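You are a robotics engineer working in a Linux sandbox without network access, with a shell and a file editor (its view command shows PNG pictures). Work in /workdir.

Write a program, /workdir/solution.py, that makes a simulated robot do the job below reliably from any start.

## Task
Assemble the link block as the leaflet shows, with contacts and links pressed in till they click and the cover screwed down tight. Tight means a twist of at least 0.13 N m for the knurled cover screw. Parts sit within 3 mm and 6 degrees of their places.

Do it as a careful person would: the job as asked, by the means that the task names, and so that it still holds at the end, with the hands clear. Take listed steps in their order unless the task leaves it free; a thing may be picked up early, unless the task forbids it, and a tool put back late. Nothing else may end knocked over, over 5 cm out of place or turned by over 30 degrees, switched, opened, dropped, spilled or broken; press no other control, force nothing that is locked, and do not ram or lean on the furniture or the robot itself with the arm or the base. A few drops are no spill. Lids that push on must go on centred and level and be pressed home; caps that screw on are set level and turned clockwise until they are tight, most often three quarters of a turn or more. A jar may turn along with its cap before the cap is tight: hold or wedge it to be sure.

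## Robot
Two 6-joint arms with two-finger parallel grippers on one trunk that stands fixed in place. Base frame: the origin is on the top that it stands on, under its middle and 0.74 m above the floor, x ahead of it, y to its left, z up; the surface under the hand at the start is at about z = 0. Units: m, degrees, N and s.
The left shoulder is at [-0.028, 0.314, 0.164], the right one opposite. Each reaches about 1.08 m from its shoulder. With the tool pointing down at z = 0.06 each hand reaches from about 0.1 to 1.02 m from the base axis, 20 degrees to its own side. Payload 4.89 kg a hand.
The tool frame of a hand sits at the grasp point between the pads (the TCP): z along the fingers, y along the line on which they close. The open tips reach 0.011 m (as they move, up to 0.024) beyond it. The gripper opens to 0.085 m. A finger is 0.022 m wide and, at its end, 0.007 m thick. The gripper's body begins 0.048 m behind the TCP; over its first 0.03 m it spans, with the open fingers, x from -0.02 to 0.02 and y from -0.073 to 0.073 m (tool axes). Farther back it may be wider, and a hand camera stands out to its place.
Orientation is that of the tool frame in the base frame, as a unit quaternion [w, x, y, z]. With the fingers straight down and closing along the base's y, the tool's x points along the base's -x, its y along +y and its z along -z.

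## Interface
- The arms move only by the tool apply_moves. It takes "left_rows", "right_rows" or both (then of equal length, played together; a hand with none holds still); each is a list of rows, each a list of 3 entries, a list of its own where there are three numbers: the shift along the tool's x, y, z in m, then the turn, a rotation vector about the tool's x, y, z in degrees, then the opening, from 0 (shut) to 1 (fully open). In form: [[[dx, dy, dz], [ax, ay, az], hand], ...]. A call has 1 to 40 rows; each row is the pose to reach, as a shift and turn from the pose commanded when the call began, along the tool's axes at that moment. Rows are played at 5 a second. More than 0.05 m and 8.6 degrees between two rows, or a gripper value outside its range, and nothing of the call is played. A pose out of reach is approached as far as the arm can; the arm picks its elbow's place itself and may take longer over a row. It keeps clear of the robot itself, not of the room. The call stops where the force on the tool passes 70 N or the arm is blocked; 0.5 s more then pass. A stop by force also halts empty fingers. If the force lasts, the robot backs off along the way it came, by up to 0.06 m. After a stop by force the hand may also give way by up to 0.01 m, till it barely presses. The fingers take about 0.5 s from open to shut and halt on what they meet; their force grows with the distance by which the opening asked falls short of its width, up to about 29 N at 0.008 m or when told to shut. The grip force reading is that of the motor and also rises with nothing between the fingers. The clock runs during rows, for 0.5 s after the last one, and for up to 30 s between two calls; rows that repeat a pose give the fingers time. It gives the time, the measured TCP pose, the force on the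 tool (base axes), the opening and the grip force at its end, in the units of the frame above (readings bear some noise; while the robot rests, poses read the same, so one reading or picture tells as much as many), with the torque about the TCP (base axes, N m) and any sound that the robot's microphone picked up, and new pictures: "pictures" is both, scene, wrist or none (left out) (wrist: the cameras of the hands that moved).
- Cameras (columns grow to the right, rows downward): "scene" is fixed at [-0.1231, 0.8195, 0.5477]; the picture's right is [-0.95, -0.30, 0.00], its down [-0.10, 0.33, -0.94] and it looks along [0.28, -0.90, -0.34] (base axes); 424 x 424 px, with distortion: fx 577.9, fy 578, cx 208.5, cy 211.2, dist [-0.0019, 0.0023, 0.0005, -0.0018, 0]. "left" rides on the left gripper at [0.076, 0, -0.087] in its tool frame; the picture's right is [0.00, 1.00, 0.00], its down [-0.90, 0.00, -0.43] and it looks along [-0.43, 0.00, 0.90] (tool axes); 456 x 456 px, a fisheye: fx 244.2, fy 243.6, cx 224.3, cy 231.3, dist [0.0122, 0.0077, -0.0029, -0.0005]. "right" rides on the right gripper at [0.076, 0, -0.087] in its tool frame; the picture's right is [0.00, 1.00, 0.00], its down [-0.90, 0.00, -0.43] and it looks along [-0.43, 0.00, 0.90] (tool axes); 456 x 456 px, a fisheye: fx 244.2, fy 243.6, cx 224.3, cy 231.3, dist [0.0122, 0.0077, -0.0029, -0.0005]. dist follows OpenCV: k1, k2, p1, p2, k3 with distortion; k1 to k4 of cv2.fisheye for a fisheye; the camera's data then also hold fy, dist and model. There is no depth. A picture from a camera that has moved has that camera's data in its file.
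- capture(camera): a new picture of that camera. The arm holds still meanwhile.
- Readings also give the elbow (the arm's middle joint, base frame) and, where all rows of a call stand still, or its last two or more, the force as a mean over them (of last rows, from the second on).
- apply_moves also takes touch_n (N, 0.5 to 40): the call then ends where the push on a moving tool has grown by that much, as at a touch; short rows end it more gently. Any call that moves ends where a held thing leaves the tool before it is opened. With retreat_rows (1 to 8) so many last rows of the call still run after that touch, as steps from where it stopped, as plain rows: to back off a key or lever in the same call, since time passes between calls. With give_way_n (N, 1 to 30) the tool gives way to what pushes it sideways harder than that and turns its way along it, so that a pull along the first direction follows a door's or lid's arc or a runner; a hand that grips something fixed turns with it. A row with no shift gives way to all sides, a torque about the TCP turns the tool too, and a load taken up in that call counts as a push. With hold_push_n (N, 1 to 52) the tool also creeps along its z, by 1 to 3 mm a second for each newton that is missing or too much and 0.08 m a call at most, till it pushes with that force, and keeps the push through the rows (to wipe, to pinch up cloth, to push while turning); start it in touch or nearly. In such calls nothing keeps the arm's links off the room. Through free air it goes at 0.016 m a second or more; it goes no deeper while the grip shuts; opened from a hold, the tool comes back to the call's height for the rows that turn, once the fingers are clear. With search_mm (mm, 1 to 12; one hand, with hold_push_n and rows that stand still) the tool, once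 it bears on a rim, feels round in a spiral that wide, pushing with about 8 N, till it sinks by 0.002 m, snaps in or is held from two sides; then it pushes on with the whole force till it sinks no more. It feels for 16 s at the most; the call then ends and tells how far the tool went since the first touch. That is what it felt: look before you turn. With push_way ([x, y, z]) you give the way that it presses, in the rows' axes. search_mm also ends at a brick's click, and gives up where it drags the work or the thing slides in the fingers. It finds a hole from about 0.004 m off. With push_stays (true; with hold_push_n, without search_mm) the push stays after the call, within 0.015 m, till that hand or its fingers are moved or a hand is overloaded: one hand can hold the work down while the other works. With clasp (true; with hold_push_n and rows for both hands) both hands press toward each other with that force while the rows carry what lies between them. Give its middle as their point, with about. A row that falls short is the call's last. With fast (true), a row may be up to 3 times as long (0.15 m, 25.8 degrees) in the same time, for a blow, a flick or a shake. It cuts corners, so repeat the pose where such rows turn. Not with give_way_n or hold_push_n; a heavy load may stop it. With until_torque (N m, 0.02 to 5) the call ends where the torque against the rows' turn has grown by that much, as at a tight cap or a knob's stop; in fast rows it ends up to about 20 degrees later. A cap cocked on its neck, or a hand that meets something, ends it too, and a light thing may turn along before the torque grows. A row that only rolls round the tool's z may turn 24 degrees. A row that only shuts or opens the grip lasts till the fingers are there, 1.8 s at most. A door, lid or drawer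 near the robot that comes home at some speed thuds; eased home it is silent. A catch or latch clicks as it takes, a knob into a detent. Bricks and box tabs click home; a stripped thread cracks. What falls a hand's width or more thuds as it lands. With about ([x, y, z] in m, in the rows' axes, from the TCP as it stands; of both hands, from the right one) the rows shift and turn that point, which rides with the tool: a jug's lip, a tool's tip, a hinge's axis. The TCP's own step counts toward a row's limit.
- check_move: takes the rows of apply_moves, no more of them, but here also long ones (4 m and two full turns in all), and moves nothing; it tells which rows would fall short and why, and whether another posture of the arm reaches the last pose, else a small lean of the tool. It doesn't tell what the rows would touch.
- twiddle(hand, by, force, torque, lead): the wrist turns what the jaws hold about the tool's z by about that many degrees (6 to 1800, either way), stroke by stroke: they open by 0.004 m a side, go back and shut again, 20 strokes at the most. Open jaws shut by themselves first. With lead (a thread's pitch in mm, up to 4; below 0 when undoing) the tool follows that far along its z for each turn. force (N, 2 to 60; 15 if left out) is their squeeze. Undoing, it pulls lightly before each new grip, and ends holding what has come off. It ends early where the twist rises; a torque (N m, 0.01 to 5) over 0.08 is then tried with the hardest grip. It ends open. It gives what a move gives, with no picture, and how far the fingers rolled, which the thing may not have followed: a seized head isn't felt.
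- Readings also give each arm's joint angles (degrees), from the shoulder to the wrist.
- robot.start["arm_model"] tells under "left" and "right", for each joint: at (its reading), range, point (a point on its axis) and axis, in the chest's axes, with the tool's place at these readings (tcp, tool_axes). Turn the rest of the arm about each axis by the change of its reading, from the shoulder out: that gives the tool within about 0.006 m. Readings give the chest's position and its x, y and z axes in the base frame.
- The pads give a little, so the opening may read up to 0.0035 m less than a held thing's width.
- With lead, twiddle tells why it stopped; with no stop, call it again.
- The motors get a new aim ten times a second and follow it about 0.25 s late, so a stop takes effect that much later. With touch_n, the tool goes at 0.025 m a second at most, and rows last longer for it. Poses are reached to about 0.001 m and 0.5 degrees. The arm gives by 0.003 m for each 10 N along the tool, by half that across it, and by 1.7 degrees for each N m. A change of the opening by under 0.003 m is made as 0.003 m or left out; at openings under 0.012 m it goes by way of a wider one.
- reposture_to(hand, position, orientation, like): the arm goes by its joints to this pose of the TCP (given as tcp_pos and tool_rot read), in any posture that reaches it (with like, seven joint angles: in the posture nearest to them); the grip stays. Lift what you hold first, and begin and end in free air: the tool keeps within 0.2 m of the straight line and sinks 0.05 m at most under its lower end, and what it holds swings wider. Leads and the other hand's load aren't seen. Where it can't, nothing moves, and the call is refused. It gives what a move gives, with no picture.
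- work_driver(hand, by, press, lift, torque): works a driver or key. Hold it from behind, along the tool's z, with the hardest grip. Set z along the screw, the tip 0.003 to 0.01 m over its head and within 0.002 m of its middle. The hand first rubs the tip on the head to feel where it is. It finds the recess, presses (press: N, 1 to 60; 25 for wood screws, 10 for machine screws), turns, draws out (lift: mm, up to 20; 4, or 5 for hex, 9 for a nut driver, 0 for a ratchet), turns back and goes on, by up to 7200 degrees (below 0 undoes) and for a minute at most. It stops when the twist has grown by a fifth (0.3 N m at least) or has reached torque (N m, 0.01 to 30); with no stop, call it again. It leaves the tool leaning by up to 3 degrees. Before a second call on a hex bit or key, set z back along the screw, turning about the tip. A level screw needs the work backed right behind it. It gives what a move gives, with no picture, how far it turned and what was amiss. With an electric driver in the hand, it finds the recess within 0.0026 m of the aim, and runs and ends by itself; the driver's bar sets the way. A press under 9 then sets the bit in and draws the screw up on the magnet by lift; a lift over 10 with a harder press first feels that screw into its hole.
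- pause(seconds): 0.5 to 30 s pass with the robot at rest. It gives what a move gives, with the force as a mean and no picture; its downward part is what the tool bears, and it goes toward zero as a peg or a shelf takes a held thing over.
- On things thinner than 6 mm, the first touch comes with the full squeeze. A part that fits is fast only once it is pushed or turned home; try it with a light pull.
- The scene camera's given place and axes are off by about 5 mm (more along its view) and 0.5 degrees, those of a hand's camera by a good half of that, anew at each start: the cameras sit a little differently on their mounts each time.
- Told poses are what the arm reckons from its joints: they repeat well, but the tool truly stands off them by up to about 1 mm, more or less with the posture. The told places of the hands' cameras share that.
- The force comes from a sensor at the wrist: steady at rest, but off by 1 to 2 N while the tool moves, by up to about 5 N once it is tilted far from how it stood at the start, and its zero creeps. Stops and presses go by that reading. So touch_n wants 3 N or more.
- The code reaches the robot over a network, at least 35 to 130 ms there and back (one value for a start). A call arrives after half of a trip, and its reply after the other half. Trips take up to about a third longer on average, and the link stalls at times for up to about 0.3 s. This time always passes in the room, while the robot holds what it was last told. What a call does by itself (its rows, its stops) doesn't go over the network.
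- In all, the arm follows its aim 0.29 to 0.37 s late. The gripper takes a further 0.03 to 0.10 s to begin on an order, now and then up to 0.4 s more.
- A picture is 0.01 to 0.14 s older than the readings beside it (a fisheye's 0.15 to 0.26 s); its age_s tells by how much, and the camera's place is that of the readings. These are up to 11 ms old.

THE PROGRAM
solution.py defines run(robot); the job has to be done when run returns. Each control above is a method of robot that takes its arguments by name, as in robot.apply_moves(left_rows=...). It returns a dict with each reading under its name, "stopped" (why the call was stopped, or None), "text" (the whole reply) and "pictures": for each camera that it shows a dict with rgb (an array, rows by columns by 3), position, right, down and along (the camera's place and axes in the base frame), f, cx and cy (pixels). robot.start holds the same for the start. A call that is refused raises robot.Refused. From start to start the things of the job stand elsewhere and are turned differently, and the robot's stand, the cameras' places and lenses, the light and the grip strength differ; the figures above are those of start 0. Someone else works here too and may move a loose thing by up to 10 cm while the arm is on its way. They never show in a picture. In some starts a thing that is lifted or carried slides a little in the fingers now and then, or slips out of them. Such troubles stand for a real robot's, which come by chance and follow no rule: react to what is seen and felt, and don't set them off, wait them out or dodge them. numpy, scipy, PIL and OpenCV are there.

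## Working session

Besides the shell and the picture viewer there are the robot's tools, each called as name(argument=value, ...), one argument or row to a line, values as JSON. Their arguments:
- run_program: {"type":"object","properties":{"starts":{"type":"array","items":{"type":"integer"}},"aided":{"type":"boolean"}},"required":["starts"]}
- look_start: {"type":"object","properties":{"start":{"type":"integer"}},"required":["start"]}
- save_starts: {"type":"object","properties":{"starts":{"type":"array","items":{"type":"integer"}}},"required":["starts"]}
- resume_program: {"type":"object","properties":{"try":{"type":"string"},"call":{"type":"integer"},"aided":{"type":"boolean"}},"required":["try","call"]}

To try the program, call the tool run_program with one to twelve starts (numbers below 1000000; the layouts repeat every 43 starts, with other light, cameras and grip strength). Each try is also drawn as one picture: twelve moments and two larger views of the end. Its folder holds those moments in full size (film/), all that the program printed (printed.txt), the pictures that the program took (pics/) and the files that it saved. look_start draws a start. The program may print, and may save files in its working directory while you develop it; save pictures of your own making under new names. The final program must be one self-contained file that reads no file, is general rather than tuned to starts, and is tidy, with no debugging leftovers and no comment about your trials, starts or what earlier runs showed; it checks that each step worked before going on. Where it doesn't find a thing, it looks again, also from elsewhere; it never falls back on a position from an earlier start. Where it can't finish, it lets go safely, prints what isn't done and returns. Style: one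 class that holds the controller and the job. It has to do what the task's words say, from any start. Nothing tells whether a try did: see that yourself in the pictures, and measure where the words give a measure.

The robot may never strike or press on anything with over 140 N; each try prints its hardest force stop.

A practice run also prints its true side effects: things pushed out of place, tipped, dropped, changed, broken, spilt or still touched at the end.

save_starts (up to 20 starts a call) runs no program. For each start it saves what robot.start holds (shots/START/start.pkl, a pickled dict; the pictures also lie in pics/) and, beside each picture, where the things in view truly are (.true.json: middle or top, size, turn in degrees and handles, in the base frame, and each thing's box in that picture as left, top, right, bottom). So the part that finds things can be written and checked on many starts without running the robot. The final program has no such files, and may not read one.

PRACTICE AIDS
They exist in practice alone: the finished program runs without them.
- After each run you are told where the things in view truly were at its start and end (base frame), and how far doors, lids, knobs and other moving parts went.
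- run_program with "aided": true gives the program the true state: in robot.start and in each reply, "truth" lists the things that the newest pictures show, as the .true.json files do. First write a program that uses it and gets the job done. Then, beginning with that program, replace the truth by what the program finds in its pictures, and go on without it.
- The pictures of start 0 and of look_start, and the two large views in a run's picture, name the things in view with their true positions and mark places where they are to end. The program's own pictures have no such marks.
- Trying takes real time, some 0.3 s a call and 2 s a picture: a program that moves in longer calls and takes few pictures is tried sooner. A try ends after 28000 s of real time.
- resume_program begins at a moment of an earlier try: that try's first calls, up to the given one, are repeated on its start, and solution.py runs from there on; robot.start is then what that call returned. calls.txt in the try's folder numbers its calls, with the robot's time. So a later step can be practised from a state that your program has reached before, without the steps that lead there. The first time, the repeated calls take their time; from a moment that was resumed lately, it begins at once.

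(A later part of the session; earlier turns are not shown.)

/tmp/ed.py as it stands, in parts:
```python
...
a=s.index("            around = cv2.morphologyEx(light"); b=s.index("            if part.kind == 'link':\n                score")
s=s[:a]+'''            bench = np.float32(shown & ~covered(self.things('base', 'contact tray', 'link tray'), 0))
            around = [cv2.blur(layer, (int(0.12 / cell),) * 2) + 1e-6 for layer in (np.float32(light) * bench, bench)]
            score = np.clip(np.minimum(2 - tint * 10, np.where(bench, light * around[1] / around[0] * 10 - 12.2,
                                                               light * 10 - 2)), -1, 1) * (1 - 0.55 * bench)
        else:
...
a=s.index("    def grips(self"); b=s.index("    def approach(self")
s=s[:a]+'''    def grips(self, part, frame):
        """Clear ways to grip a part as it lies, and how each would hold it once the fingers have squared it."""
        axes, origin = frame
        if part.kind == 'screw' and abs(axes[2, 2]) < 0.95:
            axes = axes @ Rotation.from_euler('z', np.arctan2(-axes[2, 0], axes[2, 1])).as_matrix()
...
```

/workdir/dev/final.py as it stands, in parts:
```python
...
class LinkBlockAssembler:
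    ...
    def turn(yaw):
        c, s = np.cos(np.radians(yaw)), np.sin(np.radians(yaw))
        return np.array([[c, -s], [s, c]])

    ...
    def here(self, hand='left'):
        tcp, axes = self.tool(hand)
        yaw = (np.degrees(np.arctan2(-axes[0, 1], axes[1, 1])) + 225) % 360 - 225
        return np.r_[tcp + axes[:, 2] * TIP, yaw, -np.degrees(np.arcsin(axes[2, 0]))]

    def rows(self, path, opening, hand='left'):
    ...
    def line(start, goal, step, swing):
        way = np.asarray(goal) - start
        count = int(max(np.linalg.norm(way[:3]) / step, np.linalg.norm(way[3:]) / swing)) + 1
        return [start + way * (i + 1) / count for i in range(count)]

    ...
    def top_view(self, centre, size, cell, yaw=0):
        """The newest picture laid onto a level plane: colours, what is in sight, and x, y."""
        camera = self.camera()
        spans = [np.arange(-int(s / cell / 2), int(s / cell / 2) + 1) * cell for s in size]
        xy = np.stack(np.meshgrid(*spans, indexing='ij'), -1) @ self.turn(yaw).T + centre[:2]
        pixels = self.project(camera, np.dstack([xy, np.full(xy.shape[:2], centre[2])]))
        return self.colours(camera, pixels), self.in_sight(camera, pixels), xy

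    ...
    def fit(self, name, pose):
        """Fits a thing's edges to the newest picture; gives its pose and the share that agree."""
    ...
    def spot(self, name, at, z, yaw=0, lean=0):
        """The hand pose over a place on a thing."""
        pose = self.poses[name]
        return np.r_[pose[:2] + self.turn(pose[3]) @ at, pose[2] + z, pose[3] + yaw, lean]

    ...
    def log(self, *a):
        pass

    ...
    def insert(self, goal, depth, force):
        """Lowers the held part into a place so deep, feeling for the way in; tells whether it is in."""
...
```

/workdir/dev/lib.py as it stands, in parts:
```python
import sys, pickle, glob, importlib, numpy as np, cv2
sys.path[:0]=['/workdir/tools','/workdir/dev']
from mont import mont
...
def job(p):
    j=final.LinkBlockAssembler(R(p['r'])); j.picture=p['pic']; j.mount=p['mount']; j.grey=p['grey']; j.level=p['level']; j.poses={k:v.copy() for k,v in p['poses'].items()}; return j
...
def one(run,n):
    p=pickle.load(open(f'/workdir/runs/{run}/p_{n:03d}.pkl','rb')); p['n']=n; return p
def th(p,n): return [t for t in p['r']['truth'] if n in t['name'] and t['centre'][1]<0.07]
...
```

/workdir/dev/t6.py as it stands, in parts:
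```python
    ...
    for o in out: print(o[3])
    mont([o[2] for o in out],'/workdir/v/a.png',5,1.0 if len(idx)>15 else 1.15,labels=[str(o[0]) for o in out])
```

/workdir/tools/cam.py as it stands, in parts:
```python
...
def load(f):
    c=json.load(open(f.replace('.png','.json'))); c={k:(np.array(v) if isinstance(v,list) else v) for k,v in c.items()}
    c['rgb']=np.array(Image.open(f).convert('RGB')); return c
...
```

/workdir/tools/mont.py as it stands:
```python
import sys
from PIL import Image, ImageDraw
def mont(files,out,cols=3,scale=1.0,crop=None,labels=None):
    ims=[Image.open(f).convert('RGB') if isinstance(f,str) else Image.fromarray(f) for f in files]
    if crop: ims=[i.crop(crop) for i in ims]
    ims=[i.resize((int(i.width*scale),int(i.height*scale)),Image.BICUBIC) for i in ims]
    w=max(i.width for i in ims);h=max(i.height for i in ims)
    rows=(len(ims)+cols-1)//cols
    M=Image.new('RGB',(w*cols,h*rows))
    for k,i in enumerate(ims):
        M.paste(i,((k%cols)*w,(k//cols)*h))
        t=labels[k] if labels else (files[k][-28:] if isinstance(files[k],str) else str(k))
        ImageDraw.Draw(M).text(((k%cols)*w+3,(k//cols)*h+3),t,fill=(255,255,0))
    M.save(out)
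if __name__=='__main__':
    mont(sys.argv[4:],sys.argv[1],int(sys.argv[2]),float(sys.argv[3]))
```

```bash
cd /workdir && n=$(grep -n "confirm base \[  0.34" runs/031_start17/log.txt | head -1 | cut -d: -f1); sed -n "$((n-32)),$((n+3))p" runs/031_start17/log.txt | cut -c1-330; grep -n "confirm base \[  0.3443" runs/031_start17/log.txt
```

```text
#183 t363.4 move<install<bring_link [ 331.4 -256.8   98.9] F [ 0.  -0.3 -0.7] o 0.024 42.1  
#184 t364.6 move<insert<install [ 330.5 -256.    80.9] F [ 0.1 -1.  -0.7] o 0.024 41.7  
#185 t367.3 feel<lower<insert [ 331.6 -256.4   54.9] F [ 2.  -1.1 -0.8] o 0.024 41.4 {'touch_n': 8} 
   >> insert [ 0.0006 -0.0002 -0.0055  0.0004 -0.0979] 0. 0.
#186 t368.7 fingers<release<install [ 331.1 -256.3   54.7] F [-0.4  0.1 -0.9] o 0.0355 0.  
#187 t370.1 move<rise<press [ 331.1 -256.5   79.9] F [-0.6  0.3 -0.9] o 0.0355 0.  
#188 t371.6 move<press<click_home [ 331.  -256.4   80.4] F [-0.1  0.   0. ] o 0. 33.7  
#189 t375.6 feel<lower<press [ 331.3 -256.6   65.1] F [-0.1 -0.2  1.6] o 0. 32.2 {'touch_n': 30} ['heard: snap', "stopped in row 17 (left hand): TOUCH"]
   >> press 0.0011 1.
#190 t377.0 move<press<click_home [ 331.3 -256.8   80.1] F [0.3 0.2 0.4] o 0. 33.6  
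#191 check every row is in reach
#192 t378.6 move<rise<travel [ 331.  -256.8  125.2] F [-0.4  0.1 -0.5] o 0.0851 0.  
#193 t380.8 move<travel<hover [ 315.1 -380.5  124.6] F [-0.1 -0.4  0.6] o 0.0851 0.  
#194 t382.6 move<travel<hover [ 316.4 -380.7   70.1] F [ 0.3 -0.3  0. ] o 0.0851 0.  
   >> confirm link tray [ 0.2712 -0.4323 -0.0007  7.0694] 0.4242
#195 t383.8 move<take<pick [ 315.1 -380.5   70.2] F [ 0.  -0.2  0. ] o 0.0851 0.  
#196 t387.3 feel<lower<take [ 315.1 -380.8   18. ] F [ 0.  -0.7  0. ] o 0.0851 0.1 {'touch_n': 6} 
#197 t389.4 fingers<take<pick [ 315.3 -380.7   18.5] F [ 0.  -0.6  0.3] o 0.0762 41.8  
#198 t391.6 feel<take<pick [ 315.1 -380.6   38.1] F [ 0.1 -0.2 -0.2] o 0.0762 41.3 {'touch_n': 15} 
#199 t393.5 move<rise<take [ 315.1 -380.6  124.8] F [-0.1 -0.3 -0.5] o 0.0762 41.9  
#200 t395.7 move<travel<hover [ 358.3 -214.8  124.1] F [-0.3 -0.2  0.2] o 0.0762 41.8  
#201 t397.2 move<travel<hover [ 358.7 -213.9  108.9] F [0.1 0.  0. ] o 0.0762 41.4  
      held white phase barrier [-0.5 -0.6 -8.1] yaw -123. tilt 0.
   >> confirm base [  0.3525  -0.2229  -0.0007 -33.5004] 0.3933
#202 t398.4 move<install<bring_barrier [ 363.3 -206.2  108.9] F [-0.2 -0.5  0. ] o 0.0762 41.6  
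#203 t400.0 move<insert<install [ 363.8 -206.5   58.8] F [-0.1 -0.4  0.2] o 0.0762 42.  
#204 t402.3 feel<lower<insert [ 364.3 -207.    43.9] F [ 1.1 -0.9 -0.5] o 0.0762 41.9 {'touch_n': 5} ["stopped in row 8 (left hand): TOUCH"]
#205 t420.1 insert<install<bring_barrier [ 356.7 -205.2   37.4] F [9.1 8.3 7.4] o 0.0762 41.9 {'hold_push_n': 9, 'search_mm': 6, 'push_way': [-0.0007021558786050501, -0.007177593425740514, 0.9999739942267183]} ['the left tool went since the first touch: [-0.0079, 0.0013, -0.0004]']
   >> insert [-0.0068  0.001   0.0001  6.5268 -0.7055] 0. 0.
#206 t422.3 fingers<release<install [ 356.8 -205.    37.5] F [-0.1  0.  -0.2] o 0.0851 0.1  
#207 t423.8 move<rise<bring_barrier [ 353.2 -206.6   86.3] F [ 0.2  0.  -0.4] o 0.0851 0.  
#208 t425.8 move<travel<hover [ 308.8 -288.2   87.6] F [ 0.2  0.5 -0.2] o 0.0851 0.1  
   >> confirm base [  0.3472  -0.2213  -0.0009 -28.6895] 0.5419
#209 t427.2 move<rise<travel [ 307.5 -289.   124.1] F [ 0.   0.1 -0.6] o 0.0851 0.  
#210 t431.8 move<travel<find [ 358.9 -199.8  228.4] F [ 0.5  0.1 -0.3] o 0.0851 0.  
   >> search base [  0.347   -0.2213  -0.0007 -28.8574] 0.5213
311:   >> confirm base [  0.3443  -0.2198  -0.0008 -28.7629] 0.3332
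```

```bash
cd /workdir && cat > dev/sum.py <<'E'
"""compact summary of runs: final true errors, and notable log lines"""
import sys,glob,re,pickle,numpy as np
def rot(a): c,s=np.cos(np.radians(a)),np.sin(np.radians(a)); return np.array([[c,-s],[s,c]])
for pat in sys.argv[1:]:
  for d in sorted(glob.glob(f'/workdir/runs/{pat}')):
    L=open(d+'/log.txt').read().split('\n'); print('==',d.split('/')[-1],'|',open(d+'/printed.txt').read().strip().replace('\n',' | ').replace(' needs another go','').replace('it slipped out of the fingers','slip')[-400:])
    fs=sorted(glob.glob(d+'/p_*.pkl')); last={}; tilts=[]
    for f in fs:
        p=pickle.load(open(f,'rb')); T=p['r'].get('truth')
        if not T: continue
        b=[t for t in T if t['name']=='blue contact base']
        if not b: continue
        b=b[0]; by=b['yaw']+90
        if 'barrier_offsets' in p['who'] or 1:
          for t in T:
            k=t['name'].split()[-1]
            if k in('contact','link','barrier','cover','screw') and t is not b:
                q=(np.array(t['centre'][:2])-b['centre'][:2])@rot(by)*1e3
                if abs(q[0])<45 and abs(q[1])<85 and t['centre'][2]<0.085:
                    key=(k,round(q[0]/22),round(q[1]/10)); last[key]=(q.round(0),round(t['centre'][2]*1e3),t['tilt'],0 if k=='screw' else round((t['yaw']-b['yaw']+90)%180-90),int(f[-7:-4]))
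    want={'contact':31,'link':50,'barrier':46,'cover':79,'screw':74}; bad=[]; n=0
    nlast=int(fs[-1][-7:-4])
    for key,(q,z,t,y,i) in last.items():
        if i<nlast-60 and key[0]!='contact': continue
        n+=1
        if abs(z-want[key[0]])>1 or t>2 or abs(y)>2: bad.append(f'{key[0]}@{q} z{z} t{t} y{y} #{i}')
    print('  parts',n,'odd',bad)
    T='\n'.join(L)
    print('  press',[round(float(x)*1e3,1) for x in re.findall(r'>> press (\S+)',T)])
    print('  barr',[re.sub(r'np.float64|[()]','',re.sub(r'-?0\.0\d+|-?\d\.\d+e-\d+',lambda m:str(round(float(m[0])*1e3,1)),x)) for x in re.findall(r'>> barriers (.*)',T)])
    print('  search',len(re.findall('search_mm',T)),'pop',len(re.findall('heard.*pop',T)),'short',re.findall(r'(#\d+) t.*out of reach',T),'minshare',min([float(x) for x in re.findall(r'>> confirm .*\] (\S+)',T)] or [0]),'locate',re.findall(r'>> locate .*\] (\S+)',T))
E
python3 dev/sum.py '031_*'
```

```text
== 031_start10 | A contact: slip. | The link block is assembled.
  parts 14 odd ['screw@[ -1. -70.] z80 t0 y0 #326']
  press [0.7, 0.9, 0.6, 1.0, 0.7, 0.7, 1.2, 1.7, 1.2, 1.3, 1.1, 0.7, 0.9]
  barr ['[0.1, None]', '[0.5, -0.3]']
  search 10 pop 0 short [] minshare 0.2711 locate ['0.9142']
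== 031_start13 | The link block is assembled.
  parts 14 odd ['screw@[  0. -70.] z80 t0 y0 #292']
  press [-0.2, -0.3, -0.3, -0.2, -0.3, -0.1, 0.3, 0.3, 0.6, -0.0, 0.1, -0.1, -0.0]
  barr ['[-0.5, None]', '[0.1, -0.1]']
  search 1 pop 0 short [] minshare 0.4132 locate []
== 031_start14 | The link block is assembled.
  parts 15 odd ['contact@[-23.  35.] z72 t19 y0 #89', 'screw@[  0. -69.] z80 t0 y0 #312']
  press [-0.1, 0.2, -0.4, 0.1, -0.1, -0.4, 0.4, 0.8, 0.4, 0.2, 0.2, 0.1, 0.0]
  barr ['[-0.9, None]', '[0.1, 1.5]']
  search 4 pop 0 short ['#174'] minshare 0.3099 locate []
== 031_start15 | The link block is assembled.
  parts 14 odd ['screw@[ -0. -70.] z80 t0 y0 #308']
  press [0.7, -0.2, 0.2, 0.6, 0.6, 0.4, 1.0, 1.6, 0.9, 0.8, 0.9, 0.6, 0.5]
  barr ['[2.3, None]', '[0.5, None]', '[0.3, 3.5]', '[0.1, -0.3]']
  search 3 pop 0 short [] minshare 0.358 locate []
== 031_start16 | Stopped, because the camera could not be calibrated on the base. Not done: finding the kit, contacts, links, barriers, cover, cover screws.
  parts 0 odd []
  press []
  barr []
  search 0 pop 0 short [] minshare 0 locate []
== 031_start17 | The link block is assembled.
  parts 14 odd ['barrier@[ 0. 18.] z46 t5 y0 #313', 'screw@[ -0. -70.] z80 t0 y0 #313']
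  press [0.5, 0.8, 0.1, 0.7, 0.5, 0.8, 1.2, 1.0, 1.1, 0.8, 0.4, 0.5, 0.7]
  barr ['[-1.5, None]', '[-1.3, 2.1]', '[-1.1, -2.9]', '[-1.1, 0.3]']
  search 6 pop 0 short [] minshare 0.3332 locate []
== 031_start18 | A contact: slip. | A contact: slip. | The link block is assembled.
  parts 14 odd ['screw@[  0. -70.] z80 t0 y0 #377']
  press [0.4, -0.1, -0.1, 0.4, 0.4, 0.3, 0.6, 0.9, 1.0, -0.1, 0.0, 0.3, 0.2]
  barr ['[-3.1, None]', '[-1.7, None]', '[-2.3, 0.1]', '[-2.1, -0.3]', '[-0.1, -0.3]']
  search 1 pop 0 short [] minshare 0.2927 locate ['1.5946', '1.0408', '1.0306']
== 031_start2 | The link block is assembled.
  parts 14 odd ['screw@[  0. -71.] z80 t0 y0 #296']
  press [0.3, 0.4, 0.2, 0.4, 0.5, 0.4, 0.6, 1.1, 1.0, 0.1, 0.0, -0.0, 0.3]
  barr ['[-1.3, None]', '[-0.1, -0.1]']
  search 5 pop 0 short ['#157'] minshare 0.2831 locate []
```

```bash
cd /workdir && for r in runs/031_*; do echo $r; grep -B1 -A1 "search_mm" $r/log.txt | grep -v "^--" | paste - - - | sed -E "s/\{'touch_n.*TOUCH\"\]//; s/\{'hold_push_n[^}]*\}//; s/the left tool went since the first touch//; s/ F \[[^]]*\] o [0-9.]+ [0-9.]+//g; s/t[0-9.]+ //g; s/feel<lower<insert//; s/insert<install<//" | cut -c1-260; done; grep -B6 -A3 "out of reach" runs/031_start14/log.txt runs/031_start2/log.txt | cut -d/ -f3- | cut -c9-260
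```

```text
runs/031_start10
#44  [ 385.8 -193.4   52.7] 	#45 bring_contact [ 385.1 -193.2   33.6]  [': [-0.001, -0.0003, -0.0156]', 'stopped in row 3 (left hand): it sank and bears again, or is held from two sides; the commanded pose is now the measured one']	   >> insert [-0.0011 -0.000
#64  [ 398.5 -231.2   52.9] 	#65 bring_contact [ 397.8 -230.9   33.6]  [': [-0.0007, 0.0001, -0.016]', 'heard: snap', 'stopped in row 3 (left hand): it sank and bears again, or is held from two sides; the commanded pose is now the measured one']	   >> insert [
#84  [ 411.1 -268.5   49.1] 	#85 bring_contact [ 410.1 -268.2   33.9]  [': [-0.0009, 0.0004, -0.0152]', 'stopped in row 3 (left hand): it sank and bears again, or is held from two sides; the commanded pose is now the measured one']	   >> insert [-0.0019  0.000
#104  [ 343.7 -206.7   51.1] 	#105 bring_contact [ 343.2 -207.1   34.9]  [': [-0.0004, -0.0003, -0.016]', 'heard: snap', 'stopped in row 3 (left hand): it sank and bears again, or is held from two sides; the commanded pose is now the measured one']	   >> inser
#124  [ 355.9 -244.9   48.7] 	#125 bring_contact [ 356.2 -244.7   33.7]  [': [-0.0004, 0.0004, -0.0146]', 'stopped in row 3 (left hand): it sank and bears again, or is held from two sides; the commanded pose is now the measured one']	   >> insert [-0.001   0. 
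#144  [ 369.7 -283.1   52.4] 	#145 bring_contact [ 368.9 -283.1   33.5]  [': [-0.0007, -0.0003, -0.0158]', 'stopped in row 3 (left hand): it sank and bears again, or is held from two sides; the commanded pose is now the measured one']	   >> insert [-0.0008 -0.
#194  [ 378.7 -237.8   64. ] 	#195 bring_link [ 377.3 -236.7   53.7]  [': [-0.0018, 0.0012, -0.0104]', 'stopped in row 3 (left hand): it sank and bears again, or is held from two sides; the commanded pose is now the measured one']	   >> insert [-0.001   0.0015
#233  [ 371.5 -218.2   43.6] 	#234 bring_barrier [ 371.1 -219.4   36.8]  [': [0.0, -0.0006, -0.0063]', 'stopped in row 3 (left hand): it sank and bears again, or is held from two sides; the commanded pose is now the measured one']	   >> insert [-0.0006 -0.0011
#252  [ 384.7 -257.2   44.7] 	#253 bring_barrier [ 383.7 -257.2   37.6]  [': [-0.001, -0.0001, -0.0071]', 'stopped in row 3 (left hand): it sank and bears again, or is held from two sides; the commanded pose is now the measured one']	   >> insert [-0.001  -0.0
#294  [ 356.1 -171.8   86.8] 	#295 bring_screw [ 355.8 -170.3   83.6]  [': [-0.0002, 0.0018, -0.003]', 'stopped in row 3 (left hand): it sank and bears again, or is held from two sides; the commanded pose is now the measured one']	   >> insert [-0.0003  0.0017
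runs/031_start13
#235  [ 330.7 -243.5   76.5] 	#236 fit_cover [ 331.1 -244.1   74.6]  [': [0.0004, -0.0008, -0.0002]', 'stopped in row 3 (left hand): it sank and bears again, or is held from two sides; the commanded pose is now the measured one']	   >> insert [ 0.0008 -0.0017 
runs/031_start14
#53  [ 407.2 -248.2   50.4] 	#54 bring_contact [ 407.7 -247.7   34.2]  [': [0.0008, 0.0003, -0.0022]', 'heard: snap', 'stopped in row 3 (left hand): it sank and bears again, or is held from two sides; the commanded pose is now the measured one']	   >> insert [
#92  [ 368.6 -204.3   62.7] 	#93 bring_contact [ 369.3 -193.3   40.9]  [': [0.0017, 0.0105, -0.0217]', 'heard: snap', 'stopped in row 3 (left hand): it sank and bears again, or is held from two sides; the commanded pose is now the measured one']	   >> insert [
#220  [ 388.1 -226.5   43.9] 	#221 bring_barrier [ 387.2 -226.9   43.7]  [': [-0.0011, -0.0008, 0.0001]', 'stopped in row 3 (left hand): it sank and bears again, or is held from two sides; the commanded pose is now the measured one']	   >> insert [-0.0003 -0.0
#308  [ 377.5 -314.9   86.8] 	#309 bring_screw [ 377.6 -314.9   84.3]  [': [0.0002, -0.0006, -0.0002]', 'stopped in row 3 (left hand): it sank and bears again, or is held from two sides; the commanded pose is now the measured one']	   >> insert [ 0.0006 -0.001
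runs/031_start15
#103  [ 299.4 -252.9   51.1] 	#104 bring_contact [ 299.5 -252.8   35.8]  [': [0.0004, 0.0007, -0.0011]', 'heard: snap', 'stopped in row 3 (left hand): it sank and bears again, or is held from two sides; the commanded pose is now the measured one']	   >> insert
#202  [ 319.4 -231.3   50.1] 	#203 bring_barrier [ 319.7 -230.9   43.6]  [': [0.0002, 0.0006, -0.0065]', 'stopped in row 3 (left hand): it sank and bears again, or is held from two sides; the commanded pose is now the measured one']	   >> insert [ 0.0007  0.00
#228  [ 322.6 -270.4   44.4] 	#229 bring_barrier [ 322.9 -269.5   37.8]  [': [0.0002, 0.0009, -0.0063]', 'stopped in row 3 (left hand): it sank and bears again, or is held from two sides; the commanded pose is now the measured one']	   >> insert [ 0.0007  0.00
runs/031_start16
runs/031_start17
#27  [ 394.5 -202.6   50. ] 	#28 bring_contact [ 395.1 -201.8   33.6]  [': [0.0008, 0.0004, -0.0162]', 'heard: snap', 'stopped in row 3 (left hand): it sank and bears again, or is held from two sides; the commanded pose is now the measured one']	   >> insert [
#47  [ 372.6 -235.7   49.2] 	#48 bring_contact [ 372.7 -234.8   34.1]  [': [0.0005, 0.0013, -0.0023]', 'heard: snap', 'stopped in row 3 (left hand): it sank and bears again, or is held from two sides; the commanded pose is now the measured one']	   >> insert [
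#124  [ 313.6 -244.4   47.8] 	#125 bring_contact [ 313.9 -244.5   33.8]  [': [0.0011, 0.0, -0.0008]', 'stopped in row 3 (left hand): it sank and bears again, or is held from two sides; the commanded pose is now the measured one']	   >> insert [ 0.0015 -0.0003 
#204  [ 364.3 -207.    43.9] 	#205 bring_barrier [ 356.7 -205.2   37.4]  [': [-0.0079, 0.0013, -0.0004]']	   >> insert [-0.0068  0.001   0.0001  6.5268 -0.7055] 0. 0.
#225  [ 337.8 -238.8   44.8] 	#226 bring_barrier [ 338.5 -238.2   38.5]  [': [0.0008, 0.0006, -0.0065]', 'stopped in row 3 (left hand): it sank and bears again, or is held from two sides; the commanded pose is now the measured one']	   >> insert [0.0014 0.0004
#309  [ 314.1 -282.1   87.5] 	#310 bring_screw [ 314.2 -282.9   84.7]  [': [0.0001, -0.0002, -0.0001]', 'stopped in row 3 (left hand): it sank and bears again, or is held from two sides; the commanded pose is now the measured one']	   >> insert [ 0.0004 -0.001
runs/031_start18
#48  [288.2 -50.3  30.1] 	#49 insert<retrieve<fit_parts [288.1 -50.   23.3]  [': [-0.0001, 0.0, -0.0065]', 'stopped in row 3 (left hand): it sank and bears again, or is held from two sides; the commanded pose is now the measured one']	   >> insert [ 0.0006  0.
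runs/031_start2
#27  [ 370.1 -214.8   50.7] 	#28 bring_contact [ 370.6 -213.4   33.5]  [': [0.0007, 0.0019, -0.0172]', 'heard: snap', 'stopped in row 3 (left hand): it sank and bears again, or is held from two sides; the commanded pose is now the measured one']	   >> insert [
#47  [ 364.  -254.6   50. ] 	#48 bring_contact [ 364.1 -254.    33.8]  [': [0.0004, 0.0007, -0.0163]', 'heard: snap', 'stopped in row 3 (left hand): it sank and bears again, or is held from two sides; the commanded pose is now the measured one']	   >> insert [
#203  [ 345.1 -232.    43.5] 	#204 bring_barrier [ 345.9 -232.9   37.7]  [': [0.0006, -0.001, 0.0002]', 'stopped in row 3 (left hand): it sank and bears again, or is held from two sides; the commanded pose is now the measured one']	   >> insert [ 0.0011 -0.001
#222  [ 338.8 -271.2   44.1] 	#223 bring_barrier [ 339.5 -271.6   37.8]  [': [0.0005, -0.0008, 0.0001]', 'stopped in row 3 (left hand): it sank and bears again, or is held from two sides; the commanded pose is now the measured one']	   >> insert [ 0.0012 -0.00
#239  [ 341.8 -251.2   76.7] 	#240 fit_cover [ 342.  -249.8   73.4]  [': [0.0, 0.0011, -0.0029]', 'stopped in row 3 (left hand): it sank and bears again, or is held from two sides; the commanded pose is now the measured one']	   >> insert [ 0.0005  0.0013 -0.0
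#169 check every row is in reach
#170 t320.6 move<rise<travel [ 389.9 -205.9  124.7] F [-0.2 -0.1 -0.1] o 0.0359 0.1  
#171 t323.1 move<travel<hover [ 206.7 -476.3  124.6] F [-0.5 -0.7  0.7] o 0.0359 0.1  
#172 t324.8 move<travel<hover [ 206.8 -476.    70.6] F [-0.6 -0.7  1.6] o 0.0359 0.  
   >> confirm link tray [ 0.2647 -0.4371  0.0004 -6.9147] 0.6337
#173 t325.9 move<take<pick [ 206.8 -476.    70.6] F [-0.7 -0.6  1.2] o 0.0359 0.  
#174 t329.0 feel<lower<take [ 207.1 -476.6   29.8] F [-0.8 -0.6  1.9] o 0.0359 0.1 {'touch_n': 6} ["left hand out of reach, approached as far as the arm can: row 12 (row 12: the arm would meet the robot's body; short by 0.004 m and 0.0 degrees)"]
#175 t330.3 fingers<take<pick [ 207.3 -476.7   29.9] F [-0.5 -0.7  1.6] o 0.0241 24.1  
#176 t332.3 feel<take<pick [ 207.  -476.6   49.9] F [-0.9 -0.7 -0.2] o 0.0241 23.5 {'touch_n': 15} 
#177 t334.0 move<rise<take [ 207.1 -476.4  128.8] F [-0.4 -0.7  0.2] o 0.0241 23.5  

#152 check every row is in reach
#153 t290.7 move<rise<travel [ 347.9 -211.5  125.2] F [ 0.2  0.1 -0.8] o 0.036 0.1  
#154 t293.1 move<travel<hover [ 206.7 -478.4  124.3] F [ 0.6 -0.1  0.1] o 0.036 0.  
#155 t294.8 move<travel<hover [ 206.8 -478.    70.4] F [ 0.7 -1.   0.6] o 0.036 0.2  
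   >> confirm link tray [ 0.2647 -0.4392 -0.0002 -7.0648] 0.6535
#156 t296.0 move<take<pick [ 206.8 -478.    70.4] F [ 0.7 -0.8  0.4] o 0.036 0.1  
#157 t299.2 feel<lower<take [ 207.  -478.2   28.3] F [ 0.4 -0.2  0.3] o 0.036 0. {'touch_n': 6} ["left hand out of reach, approached as far as the arm can: row 12 (row 12: the arm would meet the robot's body; short by 0.004 m and 0.0 degrees)"]
#158 t300.5 fingers<take<pick [ 207.2 -478.1   28.6] F [ 0.9 -0.4  1. ] o 0.024 27.4  
#159 t302.7 feel<take<pick [ 206.8 -478.1   48.2] F [ 0.7 -0.4 -0.7] o 0.024 27.7 {'touch_n': 15} 
#160 t304.4 move<rise<take [ 207.1 -478.   128.2] F [ 0.5 -0.8 -0.9] o 0.024 27.9  
```

```bash
cd /workdir && grep -A12 "check left" runs/031_start14/log.txt | head -24 | cut -c1-250; grep -n "check" runs/031_start14/calls.txt | head -5 | cut -c1-600; grep -h "out of reach" runs/0[12]*/log.txt | cut -c1-300 | head
```

```text
#139 check left hand would fall short: row 5, 6, 7, 8, 9, 10 (row 5: the arm would meet the other arm; short by 0.017 m a
#140 check left hand would fall short: row 6, 7, 8, 9, 10 (row 6: the arm would meet the other arm; short by 0.055 m and 
#141 check every row is in reach
   >> slide 0.01
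#142 t272.5 move<travel<hover [ 304.9 -439.7  125.1] F [ 0.3 -0.5  0.5] o 0.0148 0.1  
#143 t274.1 move<travel<hover [ 304.6 -439.9   70.9] F [-0.3  0.3  0.4] o 0.0148 0.1  
   >> confirm link tray [ 0.2548 -0.4372 -0.     -6.8021] 0.6043
#144 t275.3 move<slide_tray<fit_links [ 304.5 -439.4   60. ] F [-0.5  0.2  1. ] o 0.0148 0.1  
#145 t278.2 feel<lower<slide_tray [ 304.5 -439.8   23.1] F [0.1 0.3 0.9] o 0.0148 0. {'touch_n': 8} 
#146 t279.4 fingers<slide_tray<fit_links [ 304.5 -439.9   23.2] F [0.1 0.  1.1] o 0.003 19.3  
#147 t281.1 feel<slide_tray<fit_links [ 314.5 -439.9   23.2] F [-3.3 -0.6  0.8] o 0.003 18.9 {'touch_n': 12} 
#148 t282.4 fingers<slide_tray<fit_links [ 314.6 -440.    23.1] F [-0.8  0.2  0.1] o 0.0148 0.  
#149 t284.6 move<rise<travel [ 313.6 -439.1  124.4] F [-0.5  0.4  0. ] o 0.0148 0.1  
#150 t288.3 move<travel<hover [ 290.6 -394.1  125.1] F [-0.4 -0.7  0.5] o 0.0148 0.  
--
#225 check left hand would fall short: row 6 (row 6: joint 3 at its end (1 is at the shoulder); short by 0.037 m and 0.0 
#226 check every row is in reach
#227 t421.4 move<rise<travel [ 377.1 -320.9  124.9] F [-0.8 -0.3  0.2] o 0.0847 0.  
#228 t423.0 move<travel<hover [ 313.1 -439.5  124.6] F [-0.5  0.1  0.8] o 0.0847 0.1  
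#229 t424.7 move<travel<hover [ 313.4 -439.6   70.6] F [-0.4 -0.1  1.3] o 0.0847 0.1  
   >> confirm link tray [ 0.2642 -0.4374  0.0001 -6.9345] 0.4187
#230 t425.9 move<take<pick [ 314.4 -439.1   70.6] F [-0.8 -0.5  0.7] o 0.0847 0.1  
#231 t429.5 feel<lower<take [ 314.  -439.4   19.5] F [-0.4 -0.5  1.3] o 0.0847 0. {'touch_n': 6} 
#232 t431.4 fingers<take<pick [ 314.1 -439.4   19.6] F [-0.4 -0.7  3.4] o 0.0759 23.7  
139:139 269.0 s check_move
140:140 269.1 s check_move
141:141 269.2 s check_move
151:151 288.4 s check_move
169:169 319.1 s check_move
#172 t302.9 feel<lower<take [ 211.  -433.    34.2] F [-1.3 -0.6 -0.4] o 0.036 0.1 {'touch_n': 8} ["left hand out of reach, approached as far as the arm can: row 11 (row 11: the arm would meet the robot's body; short by 0.004 m and 0.0 degrees)", ]
#153 t289.9 feel<lower<take [ 210.4 -444.8   35.2] F [ 0.8 -0.2  1.1] o 0.036 0. {'touch_n': 8} ["left hand out of reach, approached as far as the arm can: row 11 (row 11: the arm would meet the robot's body; short by 0.005 m and 0.0 degrees)"]
#156 t294.0 feel<lower<take [ 207.8 -471.9   34.9] F [ 0.9  0.4 -0.7] o 0.0359 0.1 {'touch_n': 8} ["left hand out of reach, approached as far as the arm can: row 11 (row 11: the arm would meet the robot's body; short by 0.005 m and 0.0 degrees)"]
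#146 t291.7 feel<lower<take [ 203.7 -463.5   36.8] F [-0.7  0.9  0. ] o 0.036 0.1 {'touch_n': 8} ["left hand out of reach, approached as far as the arm can: row 10 (row 10: the arm would meet the robot's body; short by 0.004 m and 0.0 degrees)"]
#260 t602.6 move<g<DEV_ENTRY [ 400.3 -477.3  145.1] F [0.8 0.4 1.4] o 0.0259 0.1  ['left hand out of reach, approached as far as the arm can: row 1 (row 1: the arm is stretched; short by 0.005 m and 2.0 degrees)']
#162 t304.2 feel<lower<take [ 201.1 -477.    36.4] F [-0.7 -0.6  1.3] o 0.0359 0.2 {'touch_n': 8} ["left hand out of reach, approached as far as the arm can: row 11 (row 11: the arm would meet the robot's body; short by 0.006 m and 0.0 degrees)"]
#179 t339.5 move<g<DEV_ENTRY [ 262.4 -445.5  157.8] F [ 0.8 -0.2 -0.2] o 0.026 0.1  ['left hand out of reach, approached as far as the arm can: row 3 (row 3: the arm is stretched; short by 0.005 m and 2.0 degrees)']
#27 t53.1 move<rise<travel [ 321.7 -439.7  115.9] F [-0.2  0.  -0.2] o 0.0149 0.1  ['left hand out of reach, approached as far as the arm can: row 6 (row 6: joint 3 at its end (1 is at the shoulder); short by 0.009 m and 0.0 degrees)']
#1 t3.4 move<DEV_ENTRY [106.6 294.4 328.4] F [ 0.  -0.2 -0.4] o 0. 17.4  ["left hand out of reach, approached as far as the arm can: row 12 (row 12: the arm can't take that pose from this posture; short by 0.008 m and 0.0 degrees)"]
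```

```bash
cd /workdir && cat > dev/entry1.py <<'E'
def DEV_ENTRY(j):
    h = j.here()
    for op in (0.42, 0.45, 0.0, 1.0):
        for step in (0.004, 0.02, 0.1):
            for dz, dx in ((0.026, 0), (0.02, 0), (0.026, -0.008)):
                g = h.copy(); g[2] = dz; g[0] += dx
                path = j.line(h, g, step, 45)
                r = j.robot.check_move(left_rows=j.rows(path, op))
                print(op, step, dz, dx, r['text'][:130].replace('\n', ' '))
E
cat dev/final.py dev/tail.py dev/entry1.py > solution.py
```

```text
(no output)
```

resume_program(
  try="031_start14",
  call=173,
  aided=true,
)

```text
start 14: the program ran to its end; ended at 329 s after 36 calls; force stops 0; side effects: none; picture: runs/032_start14/film.png
truly, at the start (base frame, m): blue contact base middle [0.386, -0.247, 0.036], turned -96.0 degrees; white phase barrier middle [0.31, -0.399, 0.027], turned -97.0 degrees; white phase barrier middle [0.305, -0.44, 0.027], turned -97.0 degrees; amber clear cover middle [0.207, -0.203, 0.032], turned -85.0 degrees; heavy fork contact middle [0.224, -0.001, 0.024], turned -53.0 degrees; heavy fork contact middle [0.224, -0.067, 0.024], turned -111.0 degrees; heavy fork contact middle [0.284, 0.0, 0.024], turned -80.0 degrees; heavy fork contact middle [0.284, -0.066, 0.024], turned -62.0 degrees; heavy fork contact middle [0.344, 0.0, 0.024], turned -68.0 degrees; heavy fork contact middle [0.344, -0.066, 0.024], turned -48.0 degrees; red blade link middle [0.203, -0.432, 0.023], turned -97.0 degrees; yellow blade link middle [0.198, -0.478, 0.023], turned -97.0 degrees; blue blade link middle [0.209, -0.387, 0.023], turned -97.0 degrees; knurled cover screw middle [0.274, -0.485, 0.018], turned 33.0 degrees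; knurled cover screw middle [0.327, -0.491, 0.018], turned 54.0 degrees; link block leaflet middle [0.594, -0.176, 0.133], turned -86.0 degrees
truly, at the end (base frame, m): blue contact base middle [0.386, -0.247, 0.036], turned -96.0 degrees; white phase barrier middle [0.319, -0.399, 0.027], turned -97.0 degrees; white phase barrier middle [0.315, -0.44, 0.027], turned -97.0 degrees; amber clear cover middle [0.207, -0.203, 0.032], turned -85.0 degrees; heavy fork contact middle [0.359, -0.284, 0.031], turned -96.0 degrees; heavy fork contact middle [0.403, -0.289, 0.031], turned -96.0 degrees; heavy fork contact middle [0.364, -0.244, 0.031], turned -96.0 degrees; heavy fork contact middle [0.408, -0.249, 0.031], turned -96.0 degrees; heavy fork contact middle [0.368, -0.204, 0.031], turned -96.0 degrees; heavy fork contact middle [0.412, -0.209, 0.031], turned -96.0 degrees; red blade link middle [0.39, -0.207, 0.05], turned -96.0 degrees; yellow blade link middle [0.207, -0.477, 0.023], turned -97.0 degrees; blue blade link middle [0.218, -0.386, 0.023], turned -97.0 degrees; knurled cover screw middle [0.283, -0.485, 0.018], turned 32.0 degrees; knurled cover screw middle [0.336, -0.491, 0.018], turned 53.0 degrees; green kit board middle [0.267, -0.438, 0.008], turned -97.0 degrees
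hort: row 12, 13 (row 12: the arm would meet the robot's body; short by 0.006 m and 0.0 degrees; no clear po
0.0 0.004 0.026 -0.008 left hand would fall short: row 11, 12 (row 11: the arm would meet the robot's body; short by 0.006 m and 0.0 degrees; no clear po
0.0 0.02 0.026 0 left hand would fall short: row 3 (row 3: the arm would meet the robot's body; short by 0.004 m and 0.0 degrees; no clear posture 
0.0 0.02 0.02 0 left hand would fall short: row 3 (row 3: the arm would meet the robot's body; short by 0.011 m and 0.0 degrees; no clear posture 
0.0 0.02 0.026 -0.008 left hand would fall short: row 3 (row 3: the arm would meet the robot's body; short by 0.01 m and 0.0 degrees; no clear posture r
0.0 0.1 0.026 0 left hand would fall short: row 1 (row 1: the arm would meet the robot's body; short by 0.004 m and 0.0 degrees; no clear posture 
0.0 0.1 0.02 0 left hand would fall short: row 1 (row 1: the arm would meet the robot's body; short by 0.011 m and 0.0 degrees; no clear posture 
0.0 0.1 0.026 -0.008 left hand would fall short: row 1 (row 1: the arm would meet the robot's body; short by 0.01 m and 0.0 degrees; no clear posture r
1.0 0.004 0.026 0 left hand would fall short: row 12 (row 12: the arm would meet the robot's body; short by 0.004 m and 0.0 degrees; no clear postur
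1.0 0.004 0.02 0 left hand would fall short: row 12, 13 (row 12: the arm would meet the robot's body; short by 0.006 m and 0.0 degrees; no clear po
1.0 0.004 0.026 -0.008 left hand would fall short: row 11, 12 (row 11: the arm would meet the robot's body; short by 0.006 m and 0.0 degrees; no clear po
1.0 0.02 0.026 0 left hand would fall short: row 3 (row 3: the arm would meet the robot's body; short by 0.004 m and 0.0 degrees; no clear posture 
1.0 0.02 0.02 0 left hand would fall short: row 3 (row 3: the arm would meet the robot's body; short by 0.011 m and 0.0 degrees; no clear posture 
1.0 0.02 0.026 -0.008 left hand would fall short: row 3 (row 3: the arm would meet the robot's body; short by 0.01 m and 0.0 degrees; no clear posture r
1.0 0.1 0.026 0 left hand would fall short: row 1 (row 1: the arm would meet the robot's body; short by 0.004 m and 0.0 degrees; no clear posture 
1.0 0.1 0.02 0 left hand would fall short: row 1 (row 1: the arm would meet the robot's body; short by 0.011 m and 0.0 degrees; no clear posture 
1.0 0.1 0.026 -0.008 left hand would fall short: row 1 (row 1: the arm would meet the robot's body; short by 0.01 m and 0.0 degrees; no clear posture r
```

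```bash
cd /workdir && head -19 runs/032_start14/printed.txt | cut -c1-140; sed -n '/#168 /,/#172 /p' runs/031_start14/log.txt | cut -c1-200; grep "confirm link tray" runs/031_start14/log.txt | head -5
```

```text
0.42 0.004 0.026 0 left hand would fall short: row 12 (row 12: the arm would meet the robot's body; short by 0.004 m and 0.0 degrees; no cle
0.42 0.004 0.02 0 left hand would fall short: row 12, 13 (row 12: the arm would meet the robot's body; short by 0.006 m and 0.0 degrees; no 
0.42 0.004 0.026 -0.008 left hand would fall short: row 11, 12 (row 11: the arm would meet the robot's body; short by 0.006 m and 0.0 degree
0.42 0.02 0.026 0 left hand would fall short: row 3 (row 3: the arm would meet the robot's body; short by 0.004 m and 0.0 degrees; no clear 
0.42 0.02 0.02 0 left hand would fall short: row 3 (row 3: the arm would meet the robot's body; short by 0.011 m and 0.0 degrees; no clear p
0.42 0.02 0.026 -0.008 left hand would fall short: row 3 (row 3: the arm would meet the robot's body; short by 0.01 m and 0.0 degrees; no cl
0.42 0.1 0.026 0 left hand would fall short: row 1 (row 1: the arm would meet the robot's body; short by 0.004 m and 0.0 degrees; no clear p
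0.42 0.1 0.02 0 left hand would fall short: row 1 (row 1: the arm would meet the robot's body; short by 0.011 m and 0.0 degrees; no clear po
0.42 0.1 0.026 -0.008 left hand would fall short: row 1 (row 1: the arm would meet the robot's body; short by 0.01 m and 0.0 degrees; no cle
0.45 0.004 0.026 0 left hand would fall short: row 12 (row 12: the arm would meet the robot's body; short by 0.004 m and 0.0 degrees; no cle
0.45 0.004 0.02 0 left hand would fall short: row 12, 13 (row 12: the arm would meet the robot's body; short by 0.006 m and 0.0 degrees; no 
0.45 0.004 0.026 -0.008 left hand would fall short: row 11, 12 (row 11: the arm would meet the robot's body; short by 0.006 m and 0.0 degree
0.45 0.02 0.026 0 left hand would fall short: row 3 (row 3: the arm would meet the robot's body; short by 0.004 m and 0.0 degrees; no clear 
0.45 0.02 0.02 0 left hand would fall short: row 3 (row 3: the arm would meet the robot's body; short by 0.011 m and 0.0 degrees; no clear p
0.45 0.02 0.026 -0.008 left hand would fall short: row 3 (row 3: the arm would meet the robot's body; short by 0.01 m and 0.0 degrees; no cl
0.45 0.1 0.026 0 left hand would fall short: row 1 (row 1: the arm would meet the robot's body; short by 0.004 m and 0.0 degrees; no clear p
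0.45 0.1 0.02 0 left hand would fall short: row 1 (row 1: the arm would meet the robot's body; short by 0.011 m and 0.0 degrees; no clear po
0.45 0.1 0.026 -0.008 left hand would fall short: row 1 (row 1: the arm would meet the robot's body; short by 0.01 m and 0.0 degrees; no cle
0.0 0.004 0.026 0 left hand would fall short: row 12 (row 12: the arm would meet the robot's body; short by 0.004 m and 0.0 degrees; no clea
#168 t319.0 move<press<click_home [ 389.9 -205.5   80.7] F [-0.7  0.3 -0.5] o 0. 18.4  
#169 check every row is in reach
#170 t320.6 move<rise<travel [ 389.9 -205.9  124.7] F [-0.2 -0.1 -0.1] o 0.0359 0.1  
#171 t323.1 move<travel<hover [ 206.7 -476.3  124.6] F [-0.5 -0.7  0.7] o 0.0359 0.1  
#172 t324.8 move<travel<hover [ 206.8 -476.    70.6] F [-0.6 -0.7  1.6] o 0.0359 0.  
   >> confirm link tray [ 0.2551 -0.4378  0.0009 -6.7564] 0.6364
   >> confirm link tray [ 0.2548 -0.4372 -0.     -6.8021] 0.6043
   >> confirm link tray [ 0.2643 -0.4374  0.0006 -6.9745] 0.6457
   >> confirm link tray [ 0.2646 -0.4368  0.0008 -6.9028] 0.6428
   >> confirm link tray [ 0.2647 -0.4371  0.0004 -6.9147] 0.6337
```

```bash
cd /workdir && cat > dev/entry1.py <<'E'
def DEV_ENTRY(j):
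    h = j.here(); print(h)
    g = h.copy(); g[2] = 0.024; g[0] -= 0.004
    up = h.copy(); up[2] = 0.125
    far = np.array([0.39, -0.2055, 0.08, -96, 0])
    for name, ps in (('g', [g]), ('g up', [g, up]), ('up g', [up, g]), ('up g up', [up, g, up]), ('far up g', [far, up, g]), ('far up g up', [far, up, g, up])):
        start, path = h, []
        for p in ps:
            path += j.line(start, p, 0.1, 45); start = path[-1]
        r = j.robot.check_move(left_rows=j.rows(path, 0.45))
        print(name, len(path), r['text'][:230].replace('\n', ' '))
E
cat dev/final.py dev/tail.py dev/entry1.py > solution.py
```

```text
(no output)
```

resume_program(
  try="031_start14",
  call=173,
)

```text
start 14: the program ran to its end; ended at 326 s after 6 calls; force stops 0; side effects: none; picture: runs/033_start14/film.png
truly, at the start (base frame, m): blue contact base middle [0.386, -0.247, 0.036], turned -96.0 degrees; white phase barrier middle [0.31, -0.399, 0.027], turned -97.0 degrees; white phase barrier middle [0.305, -0.44, 0.027], turned -97.0 degrees; amber clear cover middle [0.207, -0.203, 0.032], turned -85.0 degrees; heavy fork contact middle [0.224, -0.001, 0.024], turned -53.0 degrees; heavy fork contact middle [0.224, -0.067, 0.024], turned -111.0 degrees; heavy fork contact middle [0.284, 0.0, 0.024], turned -80.0 degrees; heavy fork contact middle [0.284, -0.066, 0.024], turned -62.0 degrees; heavy fork contact middle [0.344, 0.0, 0.024], turned -68.0 degrees; heavy fork contact middle [0.344, -0.066, 0.024], turned -48.0 degrees; red blade link middle [0.203, -0.432, 0.023], turned -97.0 degrees; yellow blade link middle [0.198, -0.478, 0.023], turned -97.0 degrees; blue blade link middle [0.209, -0.387, 0.023], turned -97.0 degrees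; knurled cover screw middle [0.274, -0.485, 0.018], turned 33.0 degrees; knurled cover screw middle [0.327, -0.491, 0.018], turned 54.0 degrees; link block leaflet middle [0.594, -0.176, 0.133], turned -86.0 degrees
truly, at the end (base frame, m): blue contact base middle [0.386, -0.247, 0.036], turned -96.0 degrees; white phase barrier middle [0.319, -0.399, 0.027], turned -97.0 degrees; white phase barrier middle [0.315, -0.44, 0.027], turned -97.0 degrees; amber clear cover middle [0.207, -0.203, 0.032], turned -85.0 degrees; heavy fork contact middle [0.359, -0.284, 0.031], turned -96.0 degrees; heavy fork contact middle [0.403, -0.289, 0.031], turned -96.0 degrees; heavy fork contact middle [0.364, -0.244, 0.031], turned -96.0 degrees; heavy fork contact middle [0.408, -0.249, 0.031], turned -96.0 degrees; heavy fork contact middle [0.368, -0.204, 0.031], turned -96.0 degrees; heavy fork contact middle [0.412, -0.209, 0.031], turned -96.0 degrees; red blade link middle [0.39, -0.207, 0.05], turned -96.0 degrees; yellow blade link middle [0.207, -0.477, 0.023], turned -97.0 degrees; blue blade link middle [0.218, -0.386, 0.023], turned -97.0 degrees; knurled cover screw middle [0.283, -0.485, 0.018], turned 32.0 degrees; knurled cover screw middle [0.336, -0.491, 0.018], turned 53.0 degrees; green kit board middle [0.267, -0.438, 0.008], turned -97.0 degrees
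[ 2.06648518e-01 -4.76048494e-01  7.05224125e-02 -9.69061224e+01
  1.99088834e+01]
g 1 left hand would fall short: row 1 (row 1: the arm would meet the robot's body; short by 0.01 m and 0.0 degrees; no clear posture reaches the last pose from here; it does with the tool turned by [2.0, 14.0, -5.0] degrees about the 
g up 3 left hand would fall short: row 1 (row 1: the arm would meet the robot's body; short by 0.01 m and 0.0 degrees; another posture of the arm reaches the last pose)
up g 3 left hand would fall short: row 3 (row 3: the arm would meet the robot's body; short by 0.011 m and 0.0 degrees; no clear posture reaches the last pose from here; it does with the tool turned by [2.0, 14.0, -5.0] degrees about the
up g up 5 left hand would fall short: row 3 (row 3: the arm would meet the robot's body; short by 0.011 m and 0.0 degrees; another posture of the arm reaches the last pose)
far up g 10 left hand would fall short: row 10 (row 10: the arm would meet the robot's body; short by 0.011 m and 0.0 degrees; no clear posture reaches the last pose from here; it does with the tool turned by [2.0, 14.0, -5.0] degrees about t
far up g up 12 left hand would fall short: row 10 (row 10: the arm would meet the robot's body; short by 0.011 m and 0.0 degrees; another posture of the arm reaches the last pose)
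```

```bash
cd /workdir && cat runs/033_start14/printed.txt | cut -c1-260
```

```text
[ 2.06648518e-01 -4.76048494e-01  7.05224125e-02 -9.69061224e+01
  1.99088834e+01]
g 1 left hand would fall short: row 1 (row 1: the arm would meet the robot's body; short by 0.01 m and 0.0 degrees; no clear posture reaches the last pose from here; it does with the tool turned by [2.0, 14.0, -5.0] degrees about the 
g up 3 left hand would fall short: row 1 (row 1: the arm would meet the robot's body; short by 0.01 m and 0.0 degrees; another posture of the arm reaches the last pose)
up g 3 left hand would fall short: row 3 (row 3: the arm would meet the robot's body; short by 0.011 m and 0.0 degrees; no clear posture reaches the last pose from here; it does with the tool turned by [2.0, 14.0, -5.0] degrees about the
up g up 5 left hand would fall short: row 3 (row 3: the arm would meet the robot's body; short by 0.011 m and 0.0 degrees; another posture of the arm reaches the last pose)
far up g 10 left hand would fall short: row 10 (row 10: the arm would meet the robot's body; short by 0.011 m and 0.0 degrees; no clear posture reaches the last pose from here; it does with the tool turned by [2.0, 14.0, -5.0] degrees about t
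far up g up 12 left hand would fall short: row 10 (row 10: the arm would meet the robot's body; short by 0.011 m and 0.0 degrees; another posture of the arm reaches the last pose)
```

```bash
cd /workdir && cat > /tmp/a.py <<'E'
import sys; sys.path.insert(0,'/workdir/dev')
from lib import *
import re,glob
ims=[]
for d in sorted(glob.glob('/workdir/runs/031_*')):
    run=d.split('/')[-1]; L=open(d+'/log.txt').read().split('\n')
    last=None
    for i,l in enumerate(L):
        if l.startswith('#') and 'hover' in l: last=int(l[1:].split()[0])
        if '>> barriers' in l:
            p=one(run,last); b=th(p,'blue contact base')[0]; j=job(p)
            out=[]
            for t in th(p,'barrier'):
                q=(np.array(t['centre'][:2])-b['centre'][:2])@j.turn(b['yaw']+90)*1e3
                if abs(q[1])<30 and abs(q[0])<10: out.append((round(q[1],1),t['tilt']))
            j.poses['base'],sh=j.fit('base',j.poses['base'])
            print(run,last,re.sub(r'np.float64|[()]','',re.sub(r'-?0\.0\d+|-?\d\.\d+e-\d+',lambda m:str(round(float(m[0])*1e3,1)),l)),out,round(sh,2), (j.poses['base'][:2]-b['centre'][:2])*1e3)
            im=j.top_view(j.spot('base',(0,0),0.067),(0.06,0.07),0.0002,j.poses['base'][3])[0]
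            im=np.clip(im*130,0,255).astype(np.uint8)[::-1,::-1].copy()
            for y in (-107.5,107.5): cv2.line(im,(int(175+y),0),(int(175+y),40),(255,0,0),1)
            cv2.putText(im,f'{run[9:]} {last}',(120,20),0,0.5,(255,255,0))
            ims.append(im[:150])
while len(ims)%4: ims.append(ims[0]*0)
from PIL import Image
Image.fromarray(np.vstack([np.hstack(ims[i:i+4]) for i in range(0,len(ims),4)])).save('/workdir/v/a.png')
E
python3 /tmp/a.py
```

```text
031_start10 237    >> barriers [0.1, None] [(np.float64(19.9), 0)] 0.54 [0.89 0.5 ]
031_start10 256    >> barriers [0.5, -0.3] [(np.float64(19.9), 0), (np.float64(-20.2), 0)] 0.34 [0.89 0.4 ]
031_start13 204    >> barriers [-0.5, None] [(np.float64(20.1), 0)] 0.5 [-0.05  2.02]
031_start13 222    >> barriers [0.1, -0.1] [(np.float64(20.1), 0), (np.float64(-20.1), 0)] 0.38 [0.22 1.3 ]
031_start14 224    >> barriers [-0.9, None] [(np.float64(20.1), 2)] 0.48 [-0.08  1.42]
031_start14 242    >> barriers [0.1, 1.5] [(np.float64(20.1), 0), (np.float64(-20.1), 2)] 0.38 [0.05 1.92]
031_start15 206    >> barriers [2.3, None] [(np.float64(21.1), 3)] 0.45 [-0.11  0.62]
031_start15 213    >> barriers [0.5, None] [(np.float64(20.1), 0)] 0.47 [-0.08  0.65]
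031_start15 232    >> barriers [0.3, 3.5] [(np.float64(20.1), 0), (np.float64(-22.1), 6)] 0.34 [-0.15  1.21]
031_start15 239    >> barriers [0.1, -0.3] [(np.float64(20.1), 0), (np.float64(-20.1), 0)] 0.35 [0.05 0.49]
031_start17 211    >> barriers [-1.5, None] [(np.float64(19.2), 2)] 0.44 [-1.22  0.92]
031_start17 229    >> barriers [-1.3, 2.1] [(np.float64(19.2), 2), (np.float64(-21.1), 3)] 0.37 [-0.86  0.64]
031_start17 236    >> barriers [-1.1, -2.9] [(np.float64(19.2), 2), (np.float64(-18.4), 5)] 0.34 [-1.2   0.66]
031_start17 243    >> barriers [-1.1, 0.3] [(np.float64(19.2), 2), (np.float64(-19.7), 0)] 0.34 [-1.46  0.89]
031_start18 269    >> barriers [-3.1, None] [(np.float64(18.0), 6)] 0.51 [-0.46 -1.44]
031_start18 276    >> barriers [-1.7, None] [(np.float64(18.0), 3)] 0.54 [-0.68 -1.33]
031_start18 294    >> barriers [-2.3, 0.1] [(np.float64(18.0), 4), (np.float64(-20.0), 0)] 0.4 [-0.42 -1.07]
031_start18 301    >> barriers [-2.1, -0.3] [(np.float64(19.0), 3), (np.float64(-20.0), 0)] 0.42 [-0.87 -1.18]
031_start18 308    >> barriers [-0.1, -0.3] [(np.float64(19.0), 1), (np.float64(-20.0), 0)] 0.39 [-0.54 -1.09]
031_start2 207    >> barriers [-1.3, None] [(np.float64(19.2), 1)] 0.53 [-1.53 -1.05]
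031_start2 226    >> barriers [-0.1, -0.1] [(np.float64(19.2), 0), (np.float64(-20.2), 0)] 0.42 [-1.41 -1.18]
```

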